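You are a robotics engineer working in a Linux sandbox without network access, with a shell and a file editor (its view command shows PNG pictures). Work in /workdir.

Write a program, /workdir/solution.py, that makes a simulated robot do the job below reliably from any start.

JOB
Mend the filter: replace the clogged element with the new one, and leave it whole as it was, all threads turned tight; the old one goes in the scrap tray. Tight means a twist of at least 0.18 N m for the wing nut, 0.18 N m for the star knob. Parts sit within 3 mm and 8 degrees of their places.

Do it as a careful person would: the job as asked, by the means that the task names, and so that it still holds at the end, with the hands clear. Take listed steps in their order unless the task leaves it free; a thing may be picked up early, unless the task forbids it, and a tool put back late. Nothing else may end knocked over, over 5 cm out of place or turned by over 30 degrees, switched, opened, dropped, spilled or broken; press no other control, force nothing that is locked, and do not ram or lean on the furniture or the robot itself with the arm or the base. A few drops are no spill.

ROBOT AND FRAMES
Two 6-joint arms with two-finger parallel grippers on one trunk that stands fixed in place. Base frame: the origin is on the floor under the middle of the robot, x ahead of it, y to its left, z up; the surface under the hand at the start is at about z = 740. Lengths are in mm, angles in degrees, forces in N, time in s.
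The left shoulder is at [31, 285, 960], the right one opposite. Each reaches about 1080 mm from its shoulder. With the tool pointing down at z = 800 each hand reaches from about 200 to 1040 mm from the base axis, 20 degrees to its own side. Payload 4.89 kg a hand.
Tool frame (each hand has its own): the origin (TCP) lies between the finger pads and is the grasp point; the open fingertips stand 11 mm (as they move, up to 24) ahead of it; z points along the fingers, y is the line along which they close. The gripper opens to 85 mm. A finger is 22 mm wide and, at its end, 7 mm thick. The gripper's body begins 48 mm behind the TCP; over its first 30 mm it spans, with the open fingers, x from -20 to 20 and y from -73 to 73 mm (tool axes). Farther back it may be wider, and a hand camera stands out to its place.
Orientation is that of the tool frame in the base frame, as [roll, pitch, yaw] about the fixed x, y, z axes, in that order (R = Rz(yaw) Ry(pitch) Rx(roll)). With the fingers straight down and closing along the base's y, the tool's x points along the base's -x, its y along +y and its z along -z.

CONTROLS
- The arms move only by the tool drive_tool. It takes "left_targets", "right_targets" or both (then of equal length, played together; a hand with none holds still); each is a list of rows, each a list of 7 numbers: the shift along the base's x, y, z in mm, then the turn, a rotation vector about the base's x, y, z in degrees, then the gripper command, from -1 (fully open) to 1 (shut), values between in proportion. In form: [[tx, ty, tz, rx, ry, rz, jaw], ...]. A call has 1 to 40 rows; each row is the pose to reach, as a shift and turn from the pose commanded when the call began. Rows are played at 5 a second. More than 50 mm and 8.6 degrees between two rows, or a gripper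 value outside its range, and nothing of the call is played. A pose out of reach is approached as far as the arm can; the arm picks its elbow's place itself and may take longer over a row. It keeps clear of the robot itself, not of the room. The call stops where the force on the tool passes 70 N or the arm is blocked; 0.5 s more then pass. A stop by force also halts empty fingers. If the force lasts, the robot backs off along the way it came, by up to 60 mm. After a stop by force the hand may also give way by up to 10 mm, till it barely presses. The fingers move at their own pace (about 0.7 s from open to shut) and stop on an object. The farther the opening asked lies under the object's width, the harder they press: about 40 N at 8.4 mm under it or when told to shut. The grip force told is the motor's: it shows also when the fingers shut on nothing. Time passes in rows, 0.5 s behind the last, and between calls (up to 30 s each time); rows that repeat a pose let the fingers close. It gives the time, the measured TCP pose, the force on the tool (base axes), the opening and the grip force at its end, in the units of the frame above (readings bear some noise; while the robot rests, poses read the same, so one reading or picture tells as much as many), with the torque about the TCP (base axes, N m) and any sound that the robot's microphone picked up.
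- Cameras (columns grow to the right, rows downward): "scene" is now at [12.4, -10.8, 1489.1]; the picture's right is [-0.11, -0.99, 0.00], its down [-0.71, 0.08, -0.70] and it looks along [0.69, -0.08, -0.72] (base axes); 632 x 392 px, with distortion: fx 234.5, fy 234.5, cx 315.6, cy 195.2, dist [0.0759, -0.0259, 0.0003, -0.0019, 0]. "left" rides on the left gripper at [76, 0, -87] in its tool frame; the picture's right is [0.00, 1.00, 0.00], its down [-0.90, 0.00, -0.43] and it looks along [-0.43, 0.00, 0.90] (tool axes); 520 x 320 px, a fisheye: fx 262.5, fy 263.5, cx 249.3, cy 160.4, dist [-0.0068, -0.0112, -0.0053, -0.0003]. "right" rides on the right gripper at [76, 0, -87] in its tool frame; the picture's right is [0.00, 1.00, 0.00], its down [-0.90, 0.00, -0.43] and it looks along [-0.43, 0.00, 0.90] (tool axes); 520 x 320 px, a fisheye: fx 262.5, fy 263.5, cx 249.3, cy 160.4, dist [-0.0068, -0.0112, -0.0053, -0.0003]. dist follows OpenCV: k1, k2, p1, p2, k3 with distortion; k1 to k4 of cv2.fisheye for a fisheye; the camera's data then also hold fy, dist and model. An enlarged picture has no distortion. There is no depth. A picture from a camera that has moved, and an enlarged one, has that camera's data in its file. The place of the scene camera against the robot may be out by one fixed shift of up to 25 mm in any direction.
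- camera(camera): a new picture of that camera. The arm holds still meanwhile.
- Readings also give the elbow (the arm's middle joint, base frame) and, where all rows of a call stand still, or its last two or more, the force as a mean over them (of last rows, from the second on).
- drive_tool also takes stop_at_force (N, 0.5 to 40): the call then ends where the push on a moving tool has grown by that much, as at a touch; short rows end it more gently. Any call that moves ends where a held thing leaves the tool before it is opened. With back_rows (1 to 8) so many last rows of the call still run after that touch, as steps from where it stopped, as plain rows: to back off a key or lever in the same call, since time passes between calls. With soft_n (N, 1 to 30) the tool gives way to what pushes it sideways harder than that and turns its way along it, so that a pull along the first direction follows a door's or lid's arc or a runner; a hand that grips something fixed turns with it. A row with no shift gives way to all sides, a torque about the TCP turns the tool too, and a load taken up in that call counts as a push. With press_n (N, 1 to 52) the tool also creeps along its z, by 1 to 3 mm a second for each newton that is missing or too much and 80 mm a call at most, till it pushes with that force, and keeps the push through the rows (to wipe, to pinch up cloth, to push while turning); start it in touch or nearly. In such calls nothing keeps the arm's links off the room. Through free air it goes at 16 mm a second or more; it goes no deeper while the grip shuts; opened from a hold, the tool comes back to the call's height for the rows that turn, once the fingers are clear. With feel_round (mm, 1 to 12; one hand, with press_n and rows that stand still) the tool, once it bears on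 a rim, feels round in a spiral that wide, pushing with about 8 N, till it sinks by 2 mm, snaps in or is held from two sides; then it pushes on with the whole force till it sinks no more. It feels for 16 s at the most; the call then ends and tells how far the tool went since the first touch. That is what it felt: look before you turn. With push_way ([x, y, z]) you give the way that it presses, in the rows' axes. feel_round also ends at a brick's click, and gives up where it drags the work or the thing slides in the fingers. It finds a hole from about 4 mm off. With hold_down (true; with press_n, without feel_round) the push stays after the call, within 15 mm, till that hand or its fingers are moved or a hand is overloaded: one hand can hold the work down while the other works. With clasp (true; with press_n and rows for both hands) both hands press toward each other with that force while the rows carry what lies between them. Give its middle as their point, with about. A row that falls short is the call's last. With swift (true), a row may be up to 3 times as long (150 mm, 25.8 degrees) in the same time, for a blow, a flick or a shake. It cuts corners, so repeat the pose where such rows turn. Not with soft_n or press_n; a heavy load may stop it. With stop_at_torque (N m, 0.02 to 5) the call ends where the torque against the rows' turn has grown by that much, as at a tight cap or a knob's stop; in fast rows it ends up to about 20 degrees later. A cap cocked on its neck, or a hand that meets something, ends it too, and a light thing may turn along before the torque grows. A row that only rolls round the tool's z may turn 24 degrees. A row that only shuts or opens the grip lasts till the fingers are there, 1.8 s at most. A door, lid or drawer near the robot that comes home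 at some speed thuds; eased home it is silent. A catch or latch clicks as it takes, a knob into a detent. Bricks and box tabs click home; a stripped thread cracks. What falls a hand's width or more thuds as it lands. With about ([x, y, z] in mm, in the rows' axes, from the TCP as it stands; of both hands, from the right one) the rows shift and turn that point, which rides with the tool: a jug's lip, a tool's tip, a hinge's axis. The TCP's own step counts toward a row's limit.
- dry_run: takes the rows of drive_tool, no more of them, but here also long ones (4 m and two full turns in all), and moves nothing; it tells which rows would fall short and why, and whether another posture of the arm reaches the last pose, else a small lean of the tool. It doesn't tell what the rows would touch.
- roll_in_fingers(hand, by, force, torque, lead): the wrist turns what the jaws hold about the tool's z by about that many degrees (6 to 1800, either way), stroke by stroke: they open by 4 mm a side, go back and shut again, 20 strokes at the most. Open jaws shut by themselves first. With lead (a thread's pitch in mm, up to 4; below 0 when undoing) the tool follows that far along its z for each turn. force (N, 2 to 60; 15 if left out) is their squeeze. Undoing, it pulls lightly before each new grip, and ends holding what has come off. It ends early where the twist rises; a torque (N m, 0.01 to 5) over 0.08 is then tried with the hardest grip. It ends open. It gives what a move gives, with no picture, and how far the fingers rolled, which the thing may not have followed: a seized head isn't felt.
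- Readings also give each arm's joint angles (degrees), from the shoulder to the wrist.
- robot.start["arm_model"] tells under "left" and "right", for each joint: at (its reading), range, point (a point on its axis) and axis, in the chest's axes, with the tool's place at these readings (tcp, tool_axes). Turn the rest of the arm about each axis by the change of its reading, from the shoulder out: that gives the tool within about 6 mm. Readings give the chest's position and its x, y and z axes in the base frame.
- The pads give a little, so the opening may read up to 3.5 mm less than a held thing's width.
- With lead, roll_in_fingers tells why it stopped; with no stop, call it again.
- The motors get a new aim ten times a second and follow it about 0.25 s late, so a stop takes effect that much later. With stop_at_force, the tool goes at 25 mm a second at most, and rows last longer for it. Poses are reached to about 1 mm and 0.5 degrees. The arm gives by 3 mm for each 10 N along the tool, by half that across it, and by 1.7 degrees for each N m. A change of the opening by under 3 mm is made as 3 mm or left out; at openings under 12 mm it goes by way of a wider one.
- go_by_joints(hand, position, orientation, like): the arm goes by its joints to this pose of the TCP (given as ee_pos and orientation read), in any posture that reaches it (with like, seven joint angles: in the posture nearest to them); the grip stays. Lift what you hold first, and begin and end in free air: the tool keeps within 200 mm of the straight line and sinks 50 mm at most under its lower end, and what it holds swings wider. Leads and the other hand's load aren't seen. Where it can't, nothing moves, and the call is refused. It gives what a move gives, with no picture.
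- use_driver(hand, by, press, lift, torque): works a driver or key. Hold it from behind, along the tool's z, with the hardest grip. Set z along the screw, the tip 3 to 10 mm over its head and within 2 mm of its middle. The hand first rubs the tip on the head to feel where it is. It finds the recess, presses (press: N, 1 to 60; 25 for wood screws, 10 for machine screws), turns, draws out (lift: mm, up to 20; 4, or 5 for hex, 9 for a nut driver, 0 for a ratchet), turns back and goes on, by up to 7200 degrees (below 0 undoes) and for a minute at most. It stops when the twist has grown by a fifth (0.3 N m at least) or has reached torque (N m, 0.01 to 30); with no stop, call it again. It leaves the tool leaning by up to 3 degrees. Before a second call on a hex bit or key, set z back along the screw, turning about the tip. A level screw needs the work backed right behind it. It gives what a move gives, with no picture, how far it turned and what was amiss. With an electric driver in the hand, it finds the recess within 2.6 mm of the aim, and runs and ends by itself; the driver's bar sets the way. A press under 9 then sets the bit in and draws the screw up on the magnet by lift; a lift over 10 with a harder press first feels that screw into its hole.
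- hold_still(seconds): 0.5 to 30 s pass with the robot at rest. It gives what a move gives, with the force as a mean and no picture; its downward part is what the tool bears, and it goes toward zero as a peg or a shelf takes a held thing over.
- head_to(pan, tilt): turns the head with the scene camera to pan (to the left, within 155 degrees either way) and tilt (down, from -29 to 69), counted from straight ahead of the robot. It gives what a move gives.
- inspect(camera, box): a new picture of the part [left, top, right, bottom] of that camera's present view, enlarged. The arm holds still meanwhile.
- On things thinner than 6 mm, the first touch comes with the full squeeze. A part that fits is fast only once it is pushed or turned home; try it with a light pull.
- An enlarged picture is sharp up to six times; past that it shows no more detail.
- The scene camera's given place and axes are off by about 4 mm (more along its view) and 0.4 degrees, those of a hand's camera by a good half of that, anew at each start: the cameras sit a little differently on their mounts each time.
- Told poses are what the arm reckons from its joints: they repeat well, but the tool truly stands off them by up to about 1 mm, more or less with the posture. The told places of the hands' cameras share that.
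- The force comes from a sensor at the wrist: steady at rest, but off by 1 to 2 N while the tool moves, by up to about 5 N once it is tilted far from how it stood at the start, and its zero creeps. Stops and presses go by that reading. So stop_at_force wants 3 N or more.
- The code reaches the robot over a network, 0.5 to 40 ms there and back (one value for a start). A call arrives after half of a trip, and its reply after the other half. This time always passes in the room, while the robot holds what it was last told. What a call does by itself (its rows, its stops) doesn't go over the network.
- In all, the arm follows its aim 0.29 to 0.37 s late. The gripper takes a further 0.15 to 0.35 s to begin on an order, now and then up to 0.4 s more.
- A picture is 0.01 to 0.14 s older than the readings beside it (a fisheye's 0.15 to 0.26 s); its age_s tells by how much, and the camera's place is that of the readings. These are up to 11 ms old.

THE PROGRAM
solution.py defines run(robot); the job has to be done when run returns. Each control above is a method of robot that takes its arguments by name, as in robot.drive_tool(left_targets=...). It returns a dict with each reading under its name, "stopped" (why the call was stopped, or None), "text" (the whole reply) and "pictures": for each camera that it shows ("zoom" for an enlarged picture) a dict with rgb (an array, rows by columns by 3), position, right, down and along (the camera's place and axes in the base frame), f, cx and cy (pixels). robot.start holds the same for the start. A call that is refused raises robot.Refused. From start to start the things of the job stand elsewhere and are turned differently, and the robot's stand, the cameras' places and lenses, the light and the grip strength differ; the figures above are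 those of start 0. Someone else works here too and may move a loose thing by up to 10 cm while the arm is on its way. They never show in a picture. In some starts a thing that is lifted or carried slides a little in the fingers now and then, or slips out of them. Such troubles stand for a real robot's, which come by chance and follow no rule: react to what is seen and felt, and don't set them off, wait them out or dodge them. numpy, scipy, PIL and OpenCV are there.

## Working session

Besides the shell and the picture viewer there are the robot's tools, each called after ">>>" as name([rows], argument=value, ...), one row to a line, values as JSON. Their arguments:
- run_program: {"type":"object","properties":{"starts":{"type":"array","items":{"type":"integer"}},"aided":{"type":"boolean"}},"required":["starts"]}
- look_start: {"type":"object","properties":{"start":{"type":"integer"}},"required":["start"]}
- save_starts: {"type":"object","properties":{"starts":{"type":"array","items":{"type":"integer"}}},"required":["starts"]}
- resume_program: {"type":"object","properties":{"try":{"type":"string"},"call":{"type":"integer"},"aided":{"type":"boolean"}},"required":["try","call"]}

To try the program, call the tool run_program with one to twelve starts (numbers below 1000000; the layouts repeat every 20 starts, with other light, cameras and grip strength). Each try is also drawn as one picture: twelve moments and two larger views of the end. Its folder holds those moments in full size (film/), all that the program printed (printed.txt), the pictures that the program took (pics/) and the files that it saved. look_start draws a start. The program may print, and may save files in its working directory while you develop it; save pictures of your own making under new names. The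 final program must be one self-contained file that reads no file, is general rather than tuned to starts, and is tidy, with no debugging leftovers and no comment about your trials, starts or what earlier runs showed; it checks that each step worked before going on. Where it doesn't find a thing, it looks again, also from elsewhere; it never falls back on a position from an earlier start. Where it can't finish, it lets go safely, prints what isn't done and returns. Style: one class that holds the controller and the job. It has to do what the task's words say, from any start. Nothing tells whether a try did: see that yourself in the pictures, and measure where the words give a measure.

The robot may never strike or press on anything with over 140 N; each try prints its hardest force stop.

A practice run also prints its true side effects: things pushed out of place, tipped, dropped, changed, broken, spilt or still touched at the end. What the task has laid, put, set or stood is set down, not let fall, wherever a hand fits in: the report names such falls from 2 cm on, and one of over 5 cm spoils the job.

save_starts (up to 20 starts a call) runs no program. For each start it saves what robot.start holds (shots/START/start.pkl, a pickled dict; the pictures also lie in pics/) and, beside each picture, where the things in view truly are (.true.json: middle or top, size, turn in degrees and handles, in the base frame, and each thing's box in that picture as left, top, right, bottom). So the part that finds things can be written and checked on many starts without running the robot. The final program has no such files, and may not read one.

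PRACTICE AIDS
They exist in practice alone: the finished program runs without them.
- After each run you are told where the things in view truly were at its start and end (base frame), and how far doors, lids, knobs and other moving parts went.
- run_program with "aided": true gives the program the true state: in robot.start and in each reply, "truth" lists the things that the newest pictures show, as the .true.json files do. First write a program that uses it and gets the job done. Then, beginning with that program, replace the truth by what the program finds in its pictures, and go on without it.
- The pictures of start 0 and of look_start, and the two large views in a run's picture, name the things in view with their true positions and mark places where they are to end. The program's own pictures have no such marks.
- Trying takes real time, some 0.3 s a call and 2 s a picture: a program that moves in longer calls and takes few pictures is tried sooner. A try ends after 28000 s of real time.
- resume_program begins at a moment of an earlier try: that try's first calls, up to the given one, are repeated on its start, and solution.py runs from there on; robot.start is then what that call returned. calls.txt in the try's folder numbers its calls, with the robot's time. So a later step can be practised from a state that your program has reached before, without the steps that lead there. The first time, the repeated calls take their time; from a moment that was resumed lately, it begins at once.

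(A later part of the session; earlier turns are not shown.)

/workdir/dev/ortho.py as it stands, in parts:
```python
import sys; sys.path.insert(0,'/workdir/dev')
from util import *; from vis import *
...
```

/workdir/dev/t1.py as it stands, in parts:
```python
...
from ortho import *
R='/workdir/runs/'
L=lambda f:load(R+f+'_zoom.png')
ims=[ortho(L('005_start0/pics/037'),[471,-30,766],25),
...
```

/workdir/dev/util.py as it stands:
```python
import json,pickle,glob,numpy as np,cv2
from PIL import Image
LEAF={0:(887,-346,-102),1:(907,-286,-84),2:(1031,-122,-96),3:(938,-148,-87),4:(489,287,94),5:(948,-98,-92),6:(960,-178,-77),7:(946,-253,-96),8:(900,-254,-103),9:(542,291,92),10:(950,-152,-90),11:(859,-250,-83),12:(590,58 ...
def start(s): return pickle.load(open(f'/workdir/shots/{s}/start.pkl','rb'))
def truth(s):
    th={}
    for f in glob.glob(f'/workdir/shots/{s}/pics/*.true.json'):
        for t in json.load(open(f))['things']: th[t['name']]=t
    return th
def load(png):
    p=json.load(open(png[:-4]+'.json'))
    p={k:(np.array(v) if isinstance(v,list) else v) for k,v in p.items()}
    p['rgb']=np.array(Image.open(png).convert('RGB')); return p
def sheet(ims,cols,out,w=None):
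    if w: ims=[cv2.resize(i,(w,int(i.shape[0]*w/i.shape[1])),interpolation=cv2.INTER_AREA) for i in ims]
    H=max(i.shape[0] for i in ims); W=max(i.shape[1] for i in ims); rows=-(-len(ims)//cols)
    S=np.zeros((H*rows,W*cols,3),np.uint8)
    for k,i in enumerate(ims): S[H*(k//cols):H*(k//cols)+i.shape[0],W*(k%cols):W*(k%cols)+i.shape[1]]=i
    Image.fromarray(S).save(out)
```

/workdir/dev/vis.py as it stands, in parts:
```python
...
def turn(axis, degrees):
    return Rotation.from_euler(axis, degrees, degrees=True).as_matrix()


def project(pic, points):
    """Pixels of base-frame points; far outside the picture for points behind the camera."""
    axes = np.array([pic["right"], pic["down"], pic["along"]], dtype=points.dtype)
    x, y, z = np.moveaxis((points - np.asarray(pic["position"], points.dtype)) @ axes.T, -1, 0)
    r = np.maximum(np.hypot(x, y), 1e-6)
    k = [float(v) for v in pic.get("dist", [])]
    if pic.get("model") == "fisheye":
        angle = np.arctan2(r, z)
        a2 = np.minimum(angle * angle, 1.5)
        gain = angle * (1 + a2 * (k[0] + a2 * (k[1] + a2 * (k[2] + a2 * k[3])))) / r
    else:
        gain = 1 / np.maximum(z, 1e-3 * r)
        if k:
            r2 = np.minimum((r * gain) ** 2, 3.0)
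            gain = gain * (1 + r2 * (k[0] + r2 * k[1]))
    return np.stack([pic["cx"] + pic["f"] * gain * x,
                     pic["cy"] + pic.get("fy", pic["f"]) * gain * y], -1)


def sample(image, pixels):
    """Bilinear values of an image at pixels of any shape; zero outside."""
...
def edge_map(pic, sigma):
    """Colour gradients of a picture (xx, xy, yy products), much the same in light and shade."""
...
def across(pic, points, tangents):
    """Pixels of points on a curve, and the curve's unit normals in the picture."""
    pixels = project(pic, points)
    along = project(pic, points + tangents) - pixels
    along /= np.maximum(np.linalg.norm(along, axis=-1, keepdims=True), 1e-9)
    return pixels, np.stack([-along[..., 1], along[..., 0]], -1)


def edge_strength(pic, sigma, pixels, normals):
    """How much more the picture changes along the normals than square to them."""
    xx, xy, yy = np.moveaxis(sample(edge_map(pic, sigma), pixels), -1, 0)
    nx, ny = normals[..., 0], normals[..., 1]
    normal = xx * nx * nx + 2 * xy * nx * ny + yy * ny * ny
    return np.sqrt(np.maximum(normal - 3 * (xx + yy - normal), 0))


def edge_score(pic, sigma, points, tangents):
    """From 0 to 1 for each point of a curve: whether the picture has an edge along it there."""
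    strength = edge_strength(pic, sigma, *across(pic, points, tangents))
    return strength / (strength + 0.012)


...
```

View /workdir/pics/m.png

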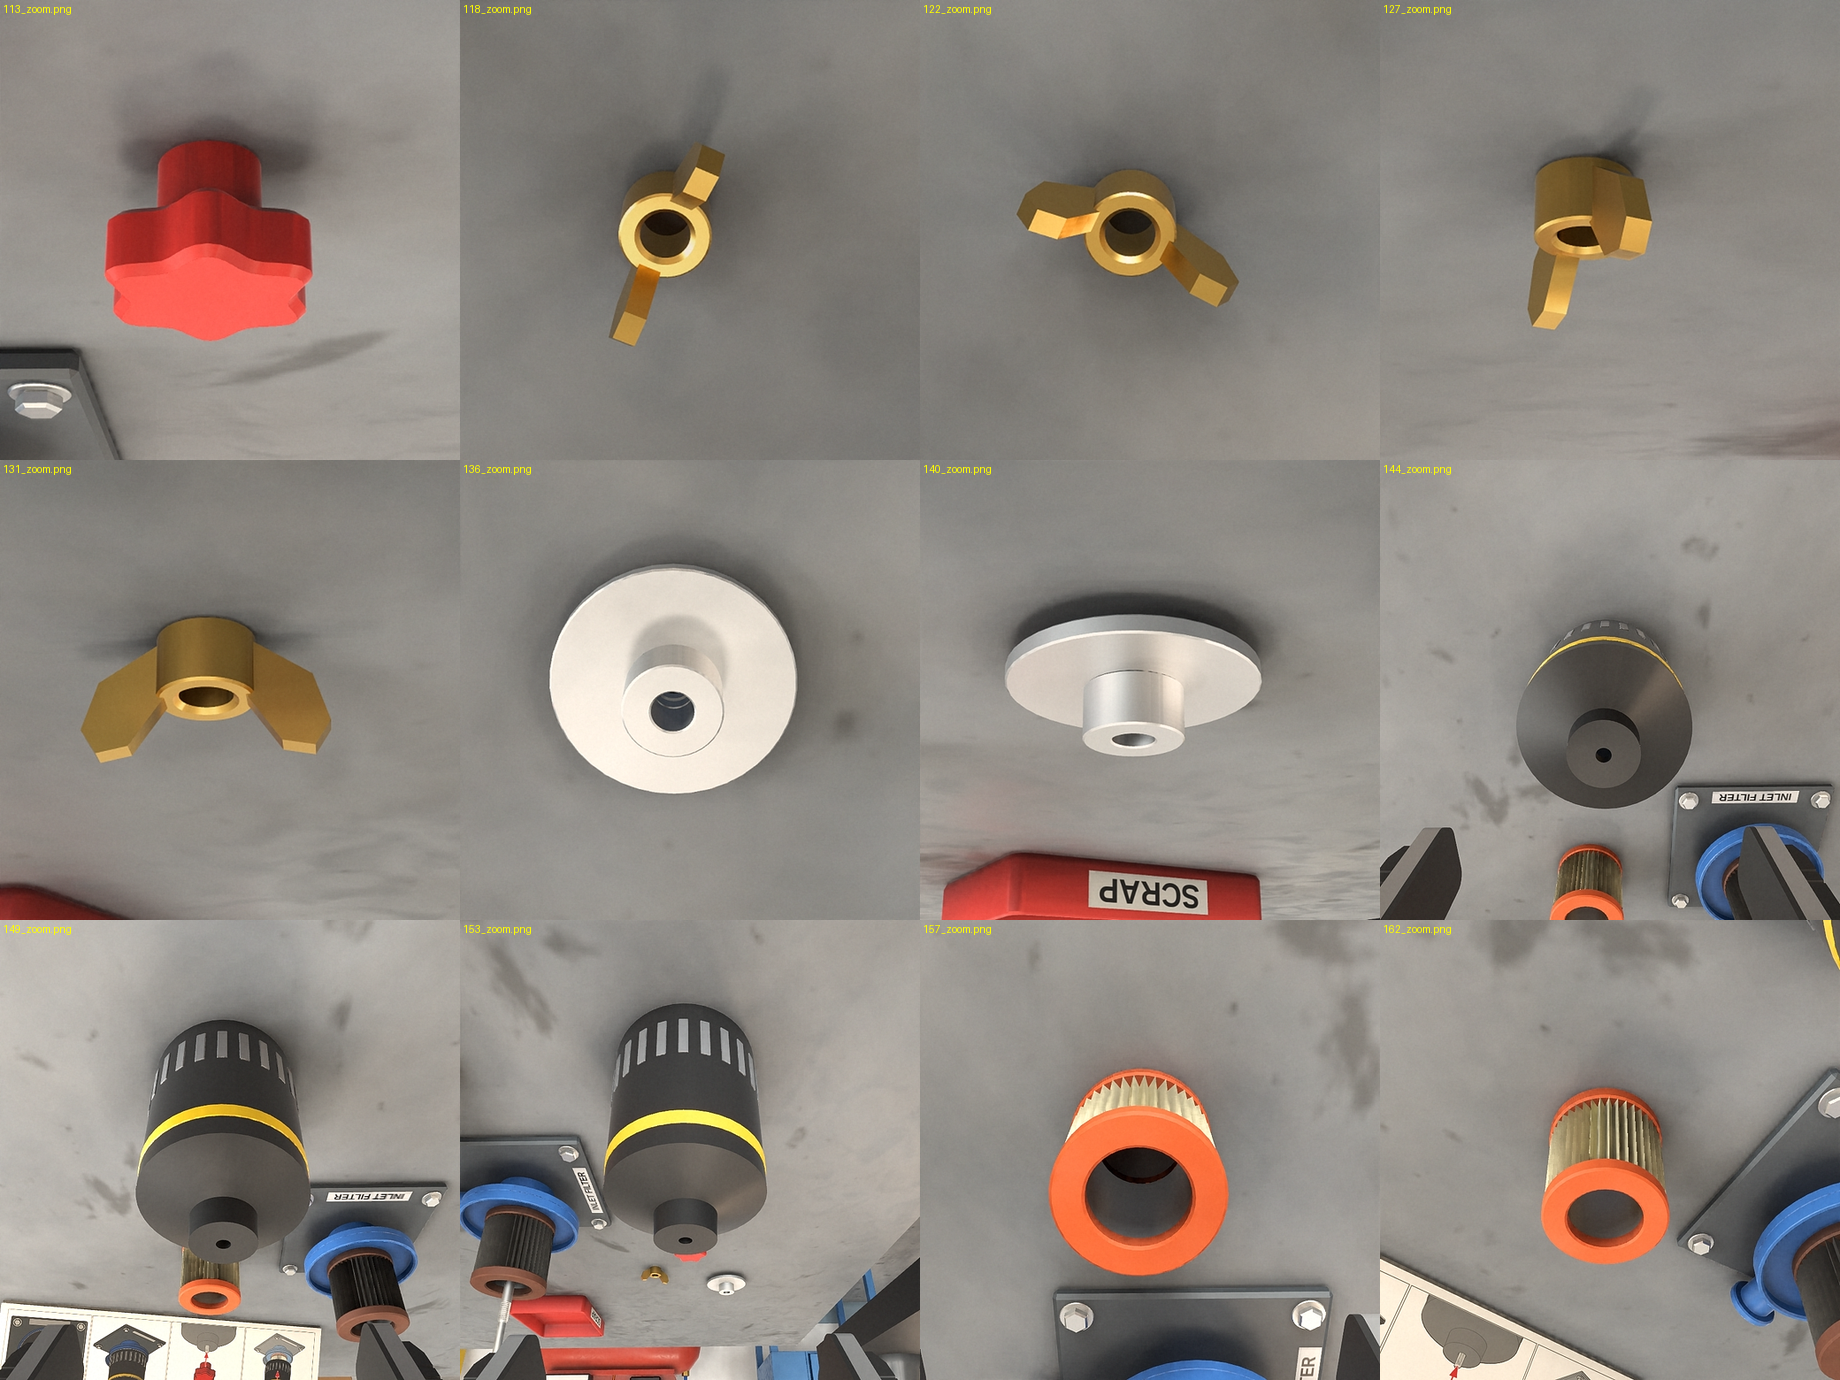

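```bash
cd /workdir && cat > dev/dims.py <<'EOF'
import sys,glob; sys.path.insert(0,'/workdir/dev')
from util import *; from vis import *
np.set_printoptions(precision=2,suppress=True,linewidth=170)
R='/workdir/runs/'
def L(f): return load(R+f+'_zoom.png')
def fixcam(pic,c):
    A=np.array([pic['right'],pic['down'],pic['along']]); q=dict(pic)
    q['position']=pic['position']+A.T@c[:3]
    q['right'],q['down'],q['along']=Rotation.from_rotvec(c[3:6],degrees=True).as_matrix()@A
    return q
def loop(r,z,amp=0,n=48,out=None):
    t=np.arange(n)*2*np.pi/n
    f=lambda t:np.stack([(r+amp*np.cos(6*t))*np.cos(t),(r+amp*np.cos(6*t))*np.sin(t),z+0*t],-1)
    p=f(t); T=f(t+.01)-f(t-.01); T/=np.linalg.norm(T,axis=1,keepdims=True)
    return p,T,out
def score(pic,edges,pos,yaw,sig):
    Rm=turn('z',yaw); tot=0
    for p,T,out in edges:
        P=p@Rm.T+pos; TT=T@Rm.T; s=edge_score(pic,sig,P,TT*.2)
        if out is not None:
            N=np.cross(TT,UP)*out; v=pic['position']-P; v/=np.linalg.norm(v,axis=1,keepdims=True)
            s=s*((N*v).sum(1)>0.1)
        tot+=s.sum()
    return tot
def cem(f,x,sd,sigs=(6,3,1.5),n=150,it=14):
    rng=np.random.default_rng(0); x=np.array(x,float); C=np.diag(np.array(sd,float)**2)
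    for sg in sigs:
        for i in range(it):
            X=rng.multivariate_normal(x,C,n); X[0]=x; v=np.array([f(q,sg) for q in X]); E=X[np.argsort(-v)[:n//6]]
            C=.6*C+.4*((E-x).T@(E-x))/len(E); x=E.mean(0)
    return x,f(x,sg)
def draw(pic,edges,pos,yaw):
    im=cv2.resize(pic['rgb'],None,fx=2,fy=2)
    for p,T,out in edges:
        for u in project(pic,p@turn('z',yaw).T+pos): cv2.circle(im,tuple(np.int32((u+.5)*2*16-8)),24,(0,255,0),-1,cv2.LINE_AA,4)
    return im
if __name__=='__main__':
    pics=[L('013_start0/pics/%d'%i) for i in (107,111,116,121,125,131,136)]+[L('014_start0/pics/113')]
    for p in pics:
        for s in (6,3,1.5): edge_map(p,s)
    def knob(d): return [loop(d[0],26,d[1]),loop(d[2],d[4],d[3]),loop(d[2],d[5],d[3],out=1)]
    def f(q,sg):
        e=knob(q[9:]); return sum(score(fixcam(p,q[:6]),e,np.array([q[6],q[7],740]),q[8],sg) for p in pics)
    x,v=cem(f,[3,0,0,0,0,0,471,-30,-1+30,15.1,1.6,16.4,1.6,24.5,14],[.8,.8,.8,.15,.15,.1,.6,.6,1,.2,.1,.2,.1,.3,.8],n=90,it=16)
    print(x,v)
    sheet([draw(fixcam(p,x[:6]),knob(x[9:]),np.array([x[6],x[7],740]),x[8]) for p in pics],4,'/workdir/pics/m.png',480)
EOF
time python3 dev/dims.py
```

```text
[  5.85  -0.83  -7.83   0.36   0.36   0.83 471.11 -28.78   0.34  16.9    1.7   16.6    1.1   27.46   6.12] 396.8085335119946
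real	0m13.151s
user	0m13.143s
sys	0m0.120s
```

View /workdir/pics/m.png

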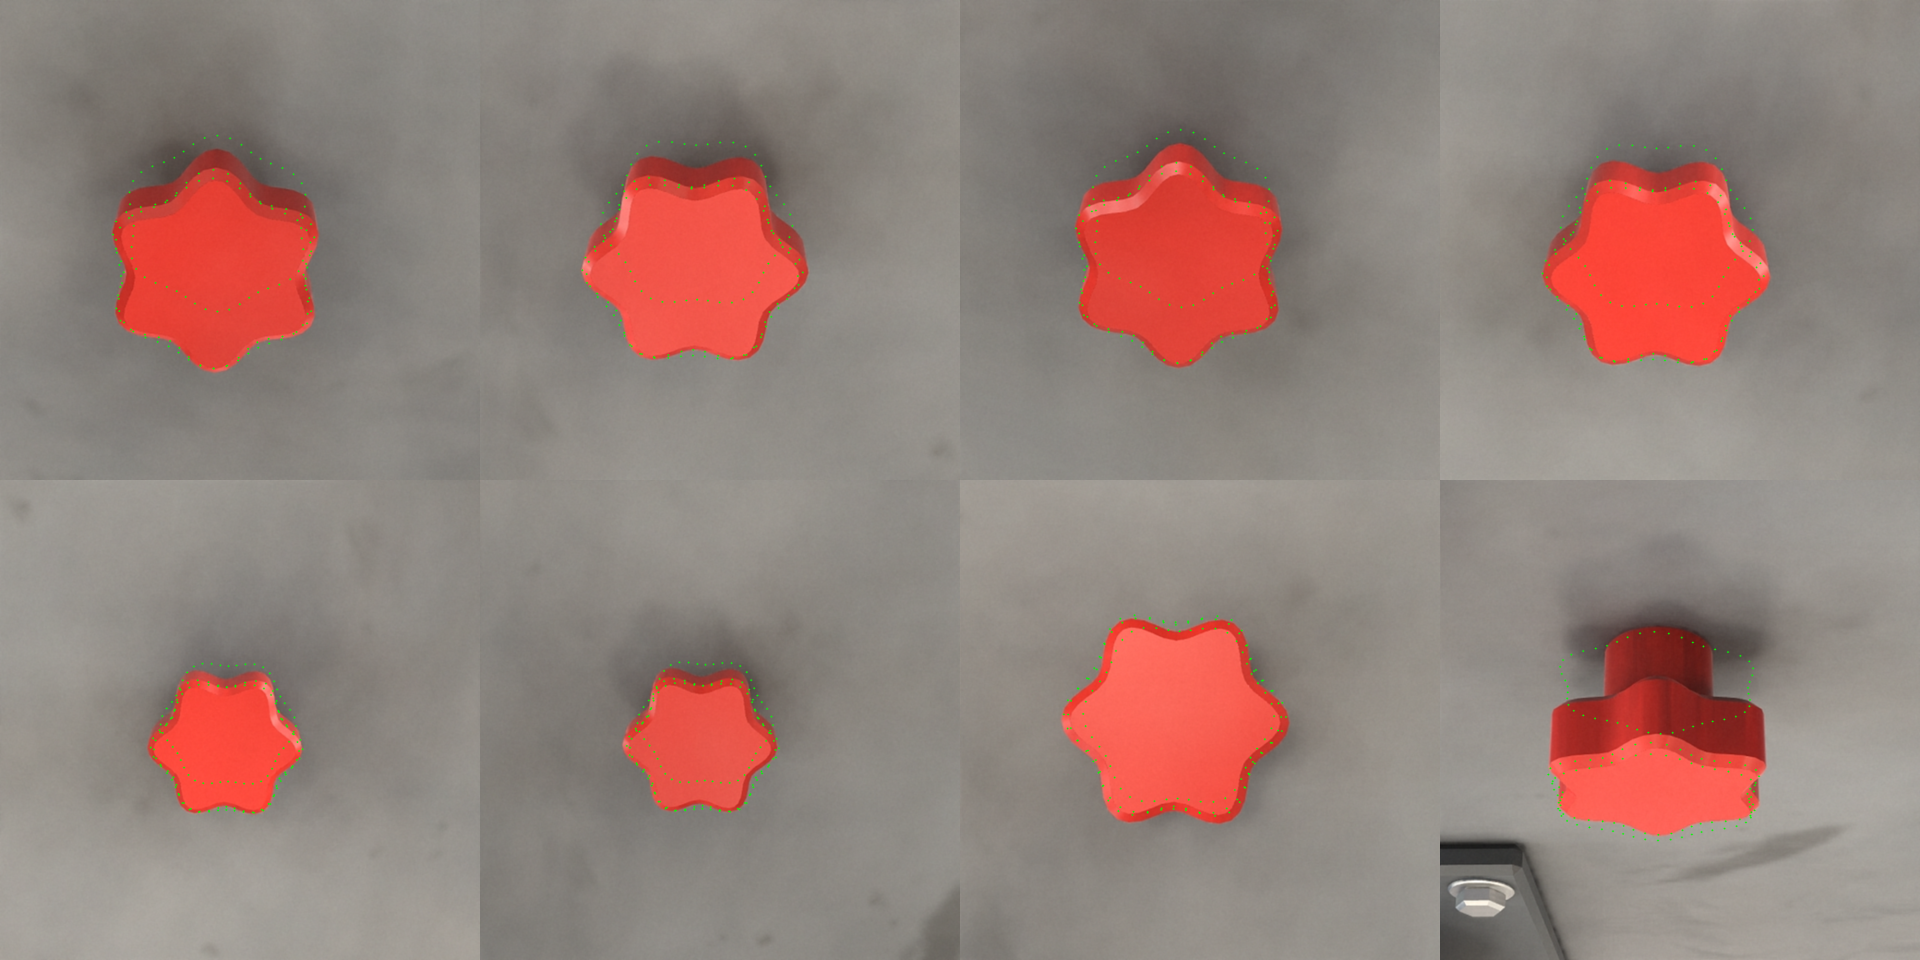

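```bash
cd /workdir && cat > dev/dims2.py <<'EOF'
import sys,glob; sys.path.insert(0,'/workdir/dev')
from dims import *
def nearest_edge(pic,pixels,normals,reach):
    off=np.linspace(-reach,reach,int(reach*4)+1)
    s=edge_strength(pic,1.2,pixels[:,None]+off[:,None]*normals[:,None],normals[:,None])
    peak=(s[:,1:-1]>=s[:,:-2])&(s[:,1:-1]>s[:,2:])
    q=s[:,1:-1]/(s[:,1:-1]+0.012)*peak*np.exp(-(off[1:-1]/reach)**2)
    k=q.argmax(1); i=np.arange(len(k)); a,b,c=s[i,k],s[i,k+1],s[i,k+2]
    sub=np.clip(0.5*(a-c)/np.minimum(a-2*b+c,-1e-9),-.5,.5)
    return off[k+1]+sub*(off[1]-off[0]),q[i,k]
def gn(build,x,sd,reaches=(12,8,6,4,3,2,2)):
    x0=np.array(x,float); x=x0.copy(); sd=np.array(sd,float)
    for reach in reaches:
        tg=[]
        for pic,P,T,vis in build(x):
            u,n=across(pic,P,T*.2); d,w=nearest_edge(pic,u,n,reach); tg.append((u+d[:,None]*n,n,w*vis*(w>.15)))
        def res(x): return np.concatenate([((project(pic,P)-t)*n).sum(1)*w for (pic,P,T,v),(t,n,w) in zip(build(x),tg)]+[(x-x0)/sd*.3])
        r=least_squares(res,x,loss='cauchy',f_scale=reach/6,x_scale=sd); x=r.x
    return x,np.median(abs(r.fun[r.fun!=0]))
def place(pic,edges,pos,yaw):
    Rm=turn('z',yaw); Ps=[];Ts=[];V=[]
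    for p,T,out in edges:
        P=p@Rm.T+pos; TT=T@Rm.T; vis=np.ones(len(P))
        if out is not None:
            N=np.cross(TT,UP)*out; v=pic['position']-P; v/=np.linalg.norm(v,axis=1,keepdims=True); vis=1.*((N*v).sum(1)>0.12)
        Ps.append(P);Ts.append(TT);V.append(vis)
    return pic,np.vstack(Ps),np.vstack(Ts),np.concatenate(V)
def show(views,out='/workdir/pics/m.png',cols=4,w=480,crop=0):
    ims=[]
    for pic,P,T,V in views:
        im=cv2.resize(pic['rgb'],None,fx=2,fy=2); U=project(pic,P[V>0])
        for u in U: cv2.circle(im,tuple(np.int32((u+.5)*2*16-8)),20,(0,255,0),-1,cv2.LINE_AA,4)
        if crop:
            c=(U.min(0)+U.max(0)+1); r=(U.max(0)-U.min(0)).max()+30
            im=cv2.getRectSubPix(im,(int(2*r),int(2*r)),tuple(map(float,c)))
        ims.append(im)
    sheet(ims,cols,out,w)
if __name__=='__main__':
    pics=[L('013_start0/pics/%d'%i) for i in (107,111,116,121,125,131,136)]+[L('014_start0/pics/113')]
    def knob(d): return [loop(d[0],26,d[1]),loop(d[2],d[4],d[3]),loop(d[2],d[5],d[3],out=1)]
    def build(q): return [place(fixcam(p,q[:6]),knob(q[9:]),np.array([q[6],q[7],740]),q[8]) for p in pics]
    x,v=gn(build,[3,0,0,0,0,0,471,-29.5,-1,15.1,1.6,16.4,1.6,24.5,14.5],[2,2,2,.3,.3,.3,1,1,2,.3,.1,.1,.1,.3,1],(16,12,12,8,6,4,3,2,2))
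    print(x,v); show(build(x),crop=1)
EOF
time python3 dev/dims2.py
```

```text
[ -0.38   0.04  -2.69   0.03  -1.44   2.92 471.   -28.75   2.68  16.58   1.95  16.58   1.95  25.99  17.  ] 0.17510775782519755
real	0m7.866s
user	0m12.229s
sys	0m0.200s
```

View /workdir/pics/m.png

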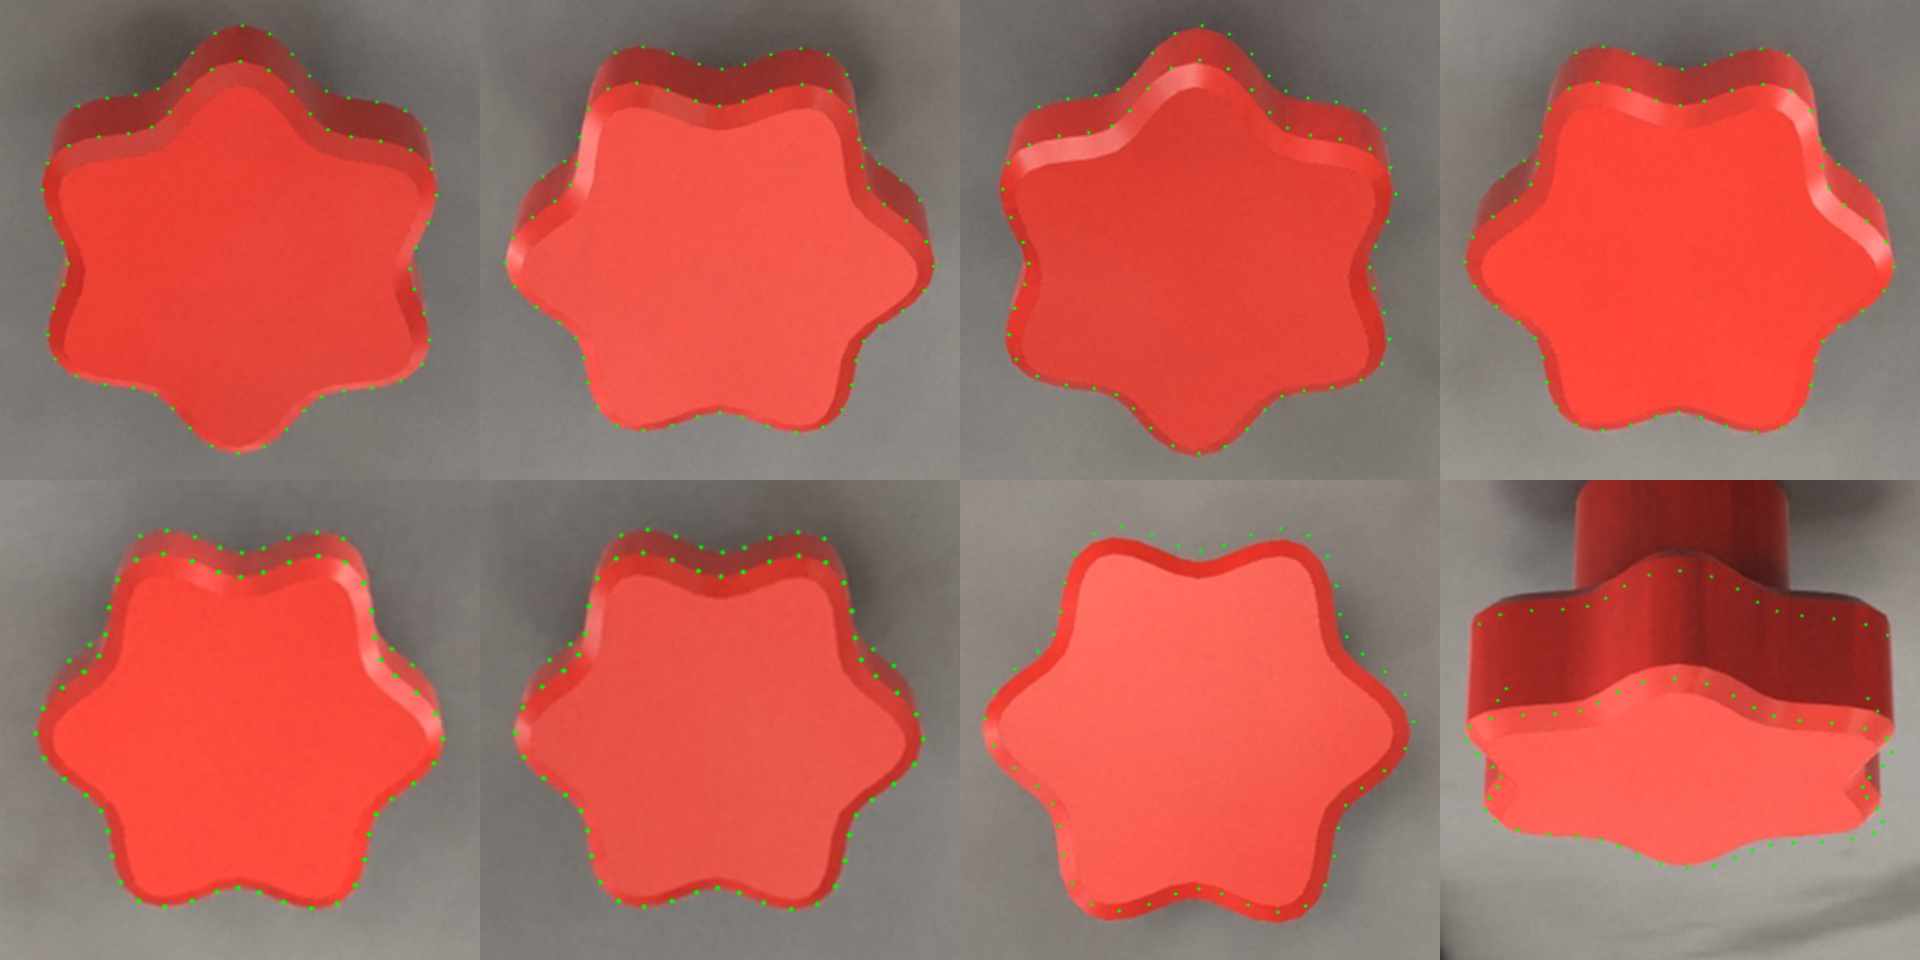

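```bash
cd /workdir && cat > dev/dims3.py <<'EOF'
import sys,glob; sys.path.insert(0,'/workdir/dev')
from dims2 import *
pics=[L('013_start0/pics/%d'%i) for i in (107,111,116,121,125,131,136)]+[L('014_start0/pics/113')]
for p in pics:
    for s in (6,3,1.5,1.2): edge_map(p,s)
def knob(d): return [loop(d[0],26,d[1]),loop(d[2],d[4],d[3]),loop(d[2],d[5],d[3],out=1)]
d0=[14.7,1.75,16.1,1.9,24.5,15.5]
e=knob(d0)
def f(q,sg): return sum(score(fixcam(p,np.r_[q[:3],0,0,0]),e,np.array([q[3],q[4],740]),q[5],sg) for p in pics)
x,v=cem(f,[3,0,0,471,-29.5,-1],[.7,.7,.7,.5,.5,.5],sigs=(3,1.5),n=80,it=10); print(x,v)
def build(q): return [place(fixcam(p,q[:6]),knob(q[9:]),np.array([q[6],q[7],740]),q[8]) for p in pics]
x,v=gn(build,[*x[:3],0,0,0,*x[3:],*d0],[1,1,1,.3,.3,.2,1,1,2,.2,.1,.1,.1,.3,1],(4,4,4,3,3,2,2))
print(x,v); show(build(x),crop=1); np.save('/workdir/dev/cam0.npy',x[:6])
EOF
time python3 dev/dims3.py
```

```text
[  4.11  -0.51   2.22 470.98 -28.79  -0.63] 536.606714951995
[  4.55  -0.24   0.11  -0.1    0.15  -0.4  470.95 -28.76  -1.01  14.74   1.88  16.48   1.94  24.06  15.04] 0.2295044574528959
real	0m7.924s
user	0m9.403s
sys	0m0.164s
```

View /workdir/pics/m.png

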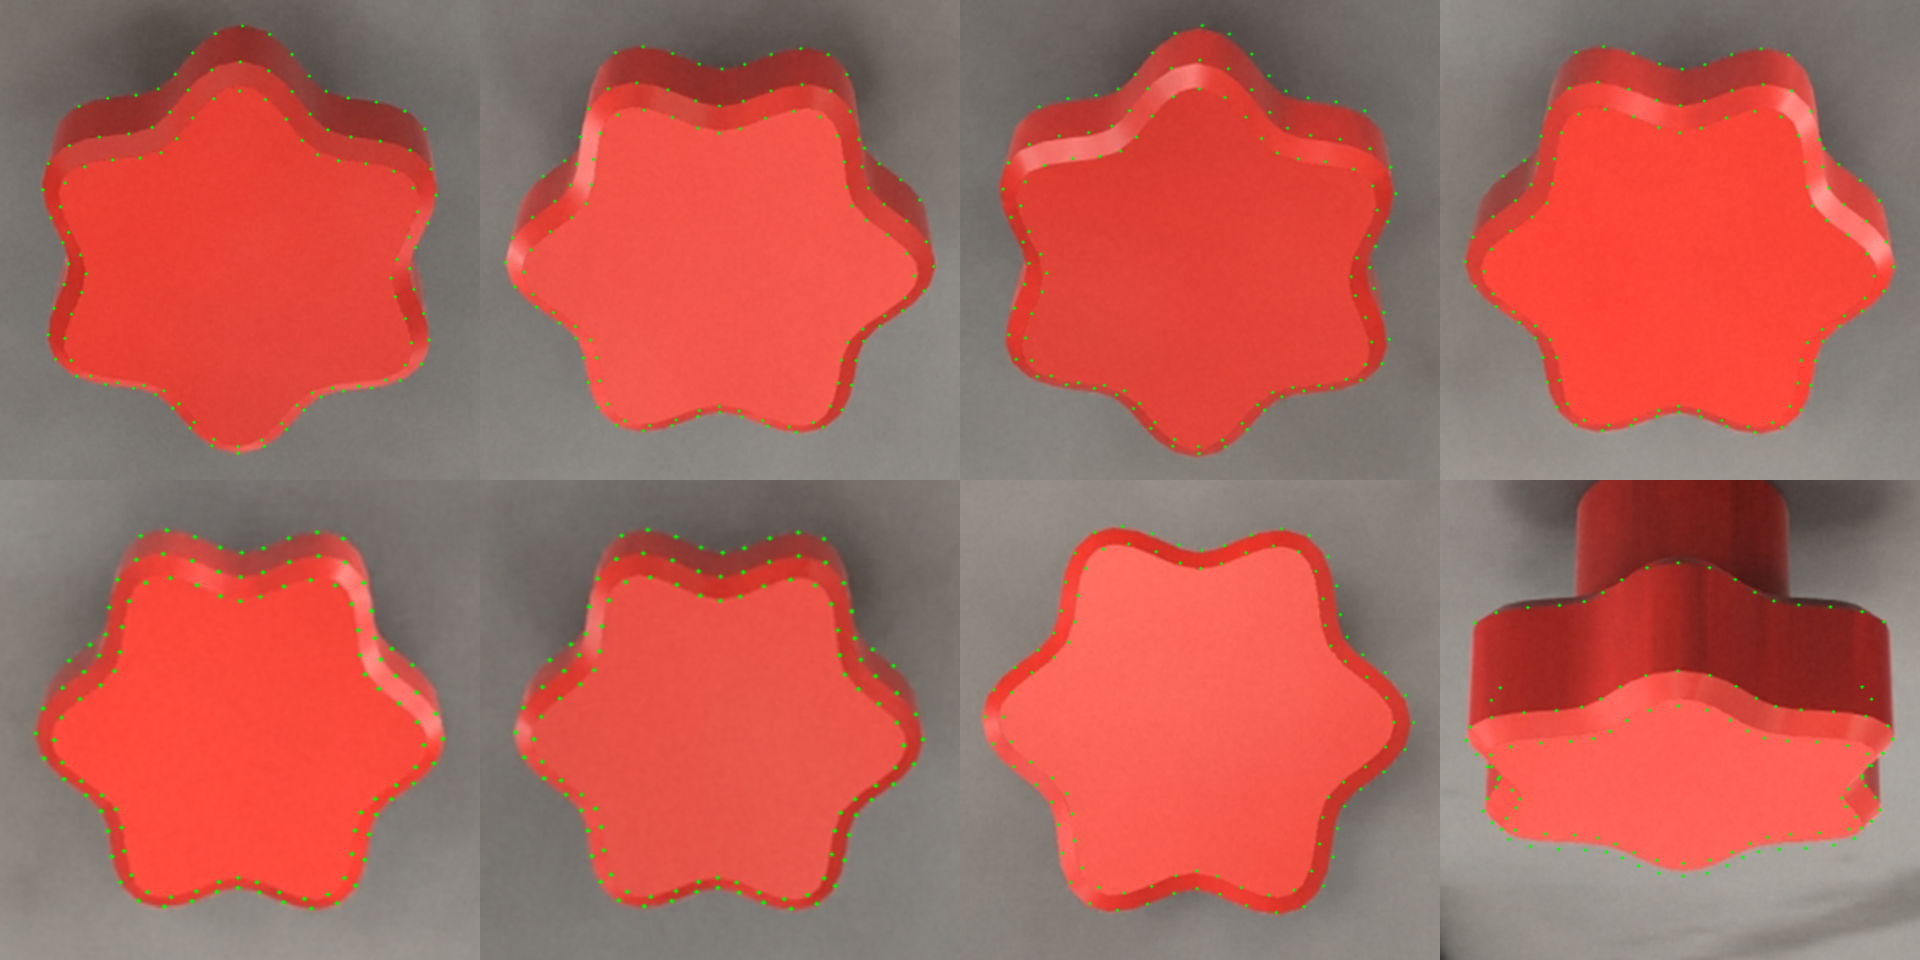

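```bash
cd /workdir && cat > dev/dims4.py <<'EOF'
import sys,glob; sys.path.insert(0,'/workdir/dev')
from dims2 import *
cam=np.load('/workdir/dev/cam0.npy')
def side(f,c,az,off,half,zc,n=620):
    pic=fixcam(L(f),cam); o=np.linspace(-half,half,n); U,V=np.meshgrid(o,-o); e=turn('z',az)
    P=np.array(c)+U[...,None]*e[:,0]+(V[...,None]+zc)*UP+off*e[:,1]
    im=sample(pic['rgb'],project(pic,P)).copy(); g=5 if half<50 else 10
    for v in np.arange(-100,200,g):
        col=(0,255,0) if v==0 else (0,140,255)
        k=int(round((v+half)/(2*half)*(n-1)))
        if 0<=k<n: im[::4,k]=col
        k=int(round((zc+half-v)/(2*half)*(n-1)))
        if 0<=k<n: im[k,::4]=col
    return im
B='014_start0/pics/'
sheet([side(B+'131',[520,60,740],-25,-2,22,10),side(B+'113',[471,-28.8,740],-90,0,22,13),side(B+'140',[420,100,740],-60,0,32,10),
 side(B+'153',[470,-250,740],0,0,70,66),side(B+'162',[643,-268,740],-60,0,45,32)],3,'/workdir/pics/m.png')
EOF
python3 dev/dims4.py
```

```text
(no output)
```

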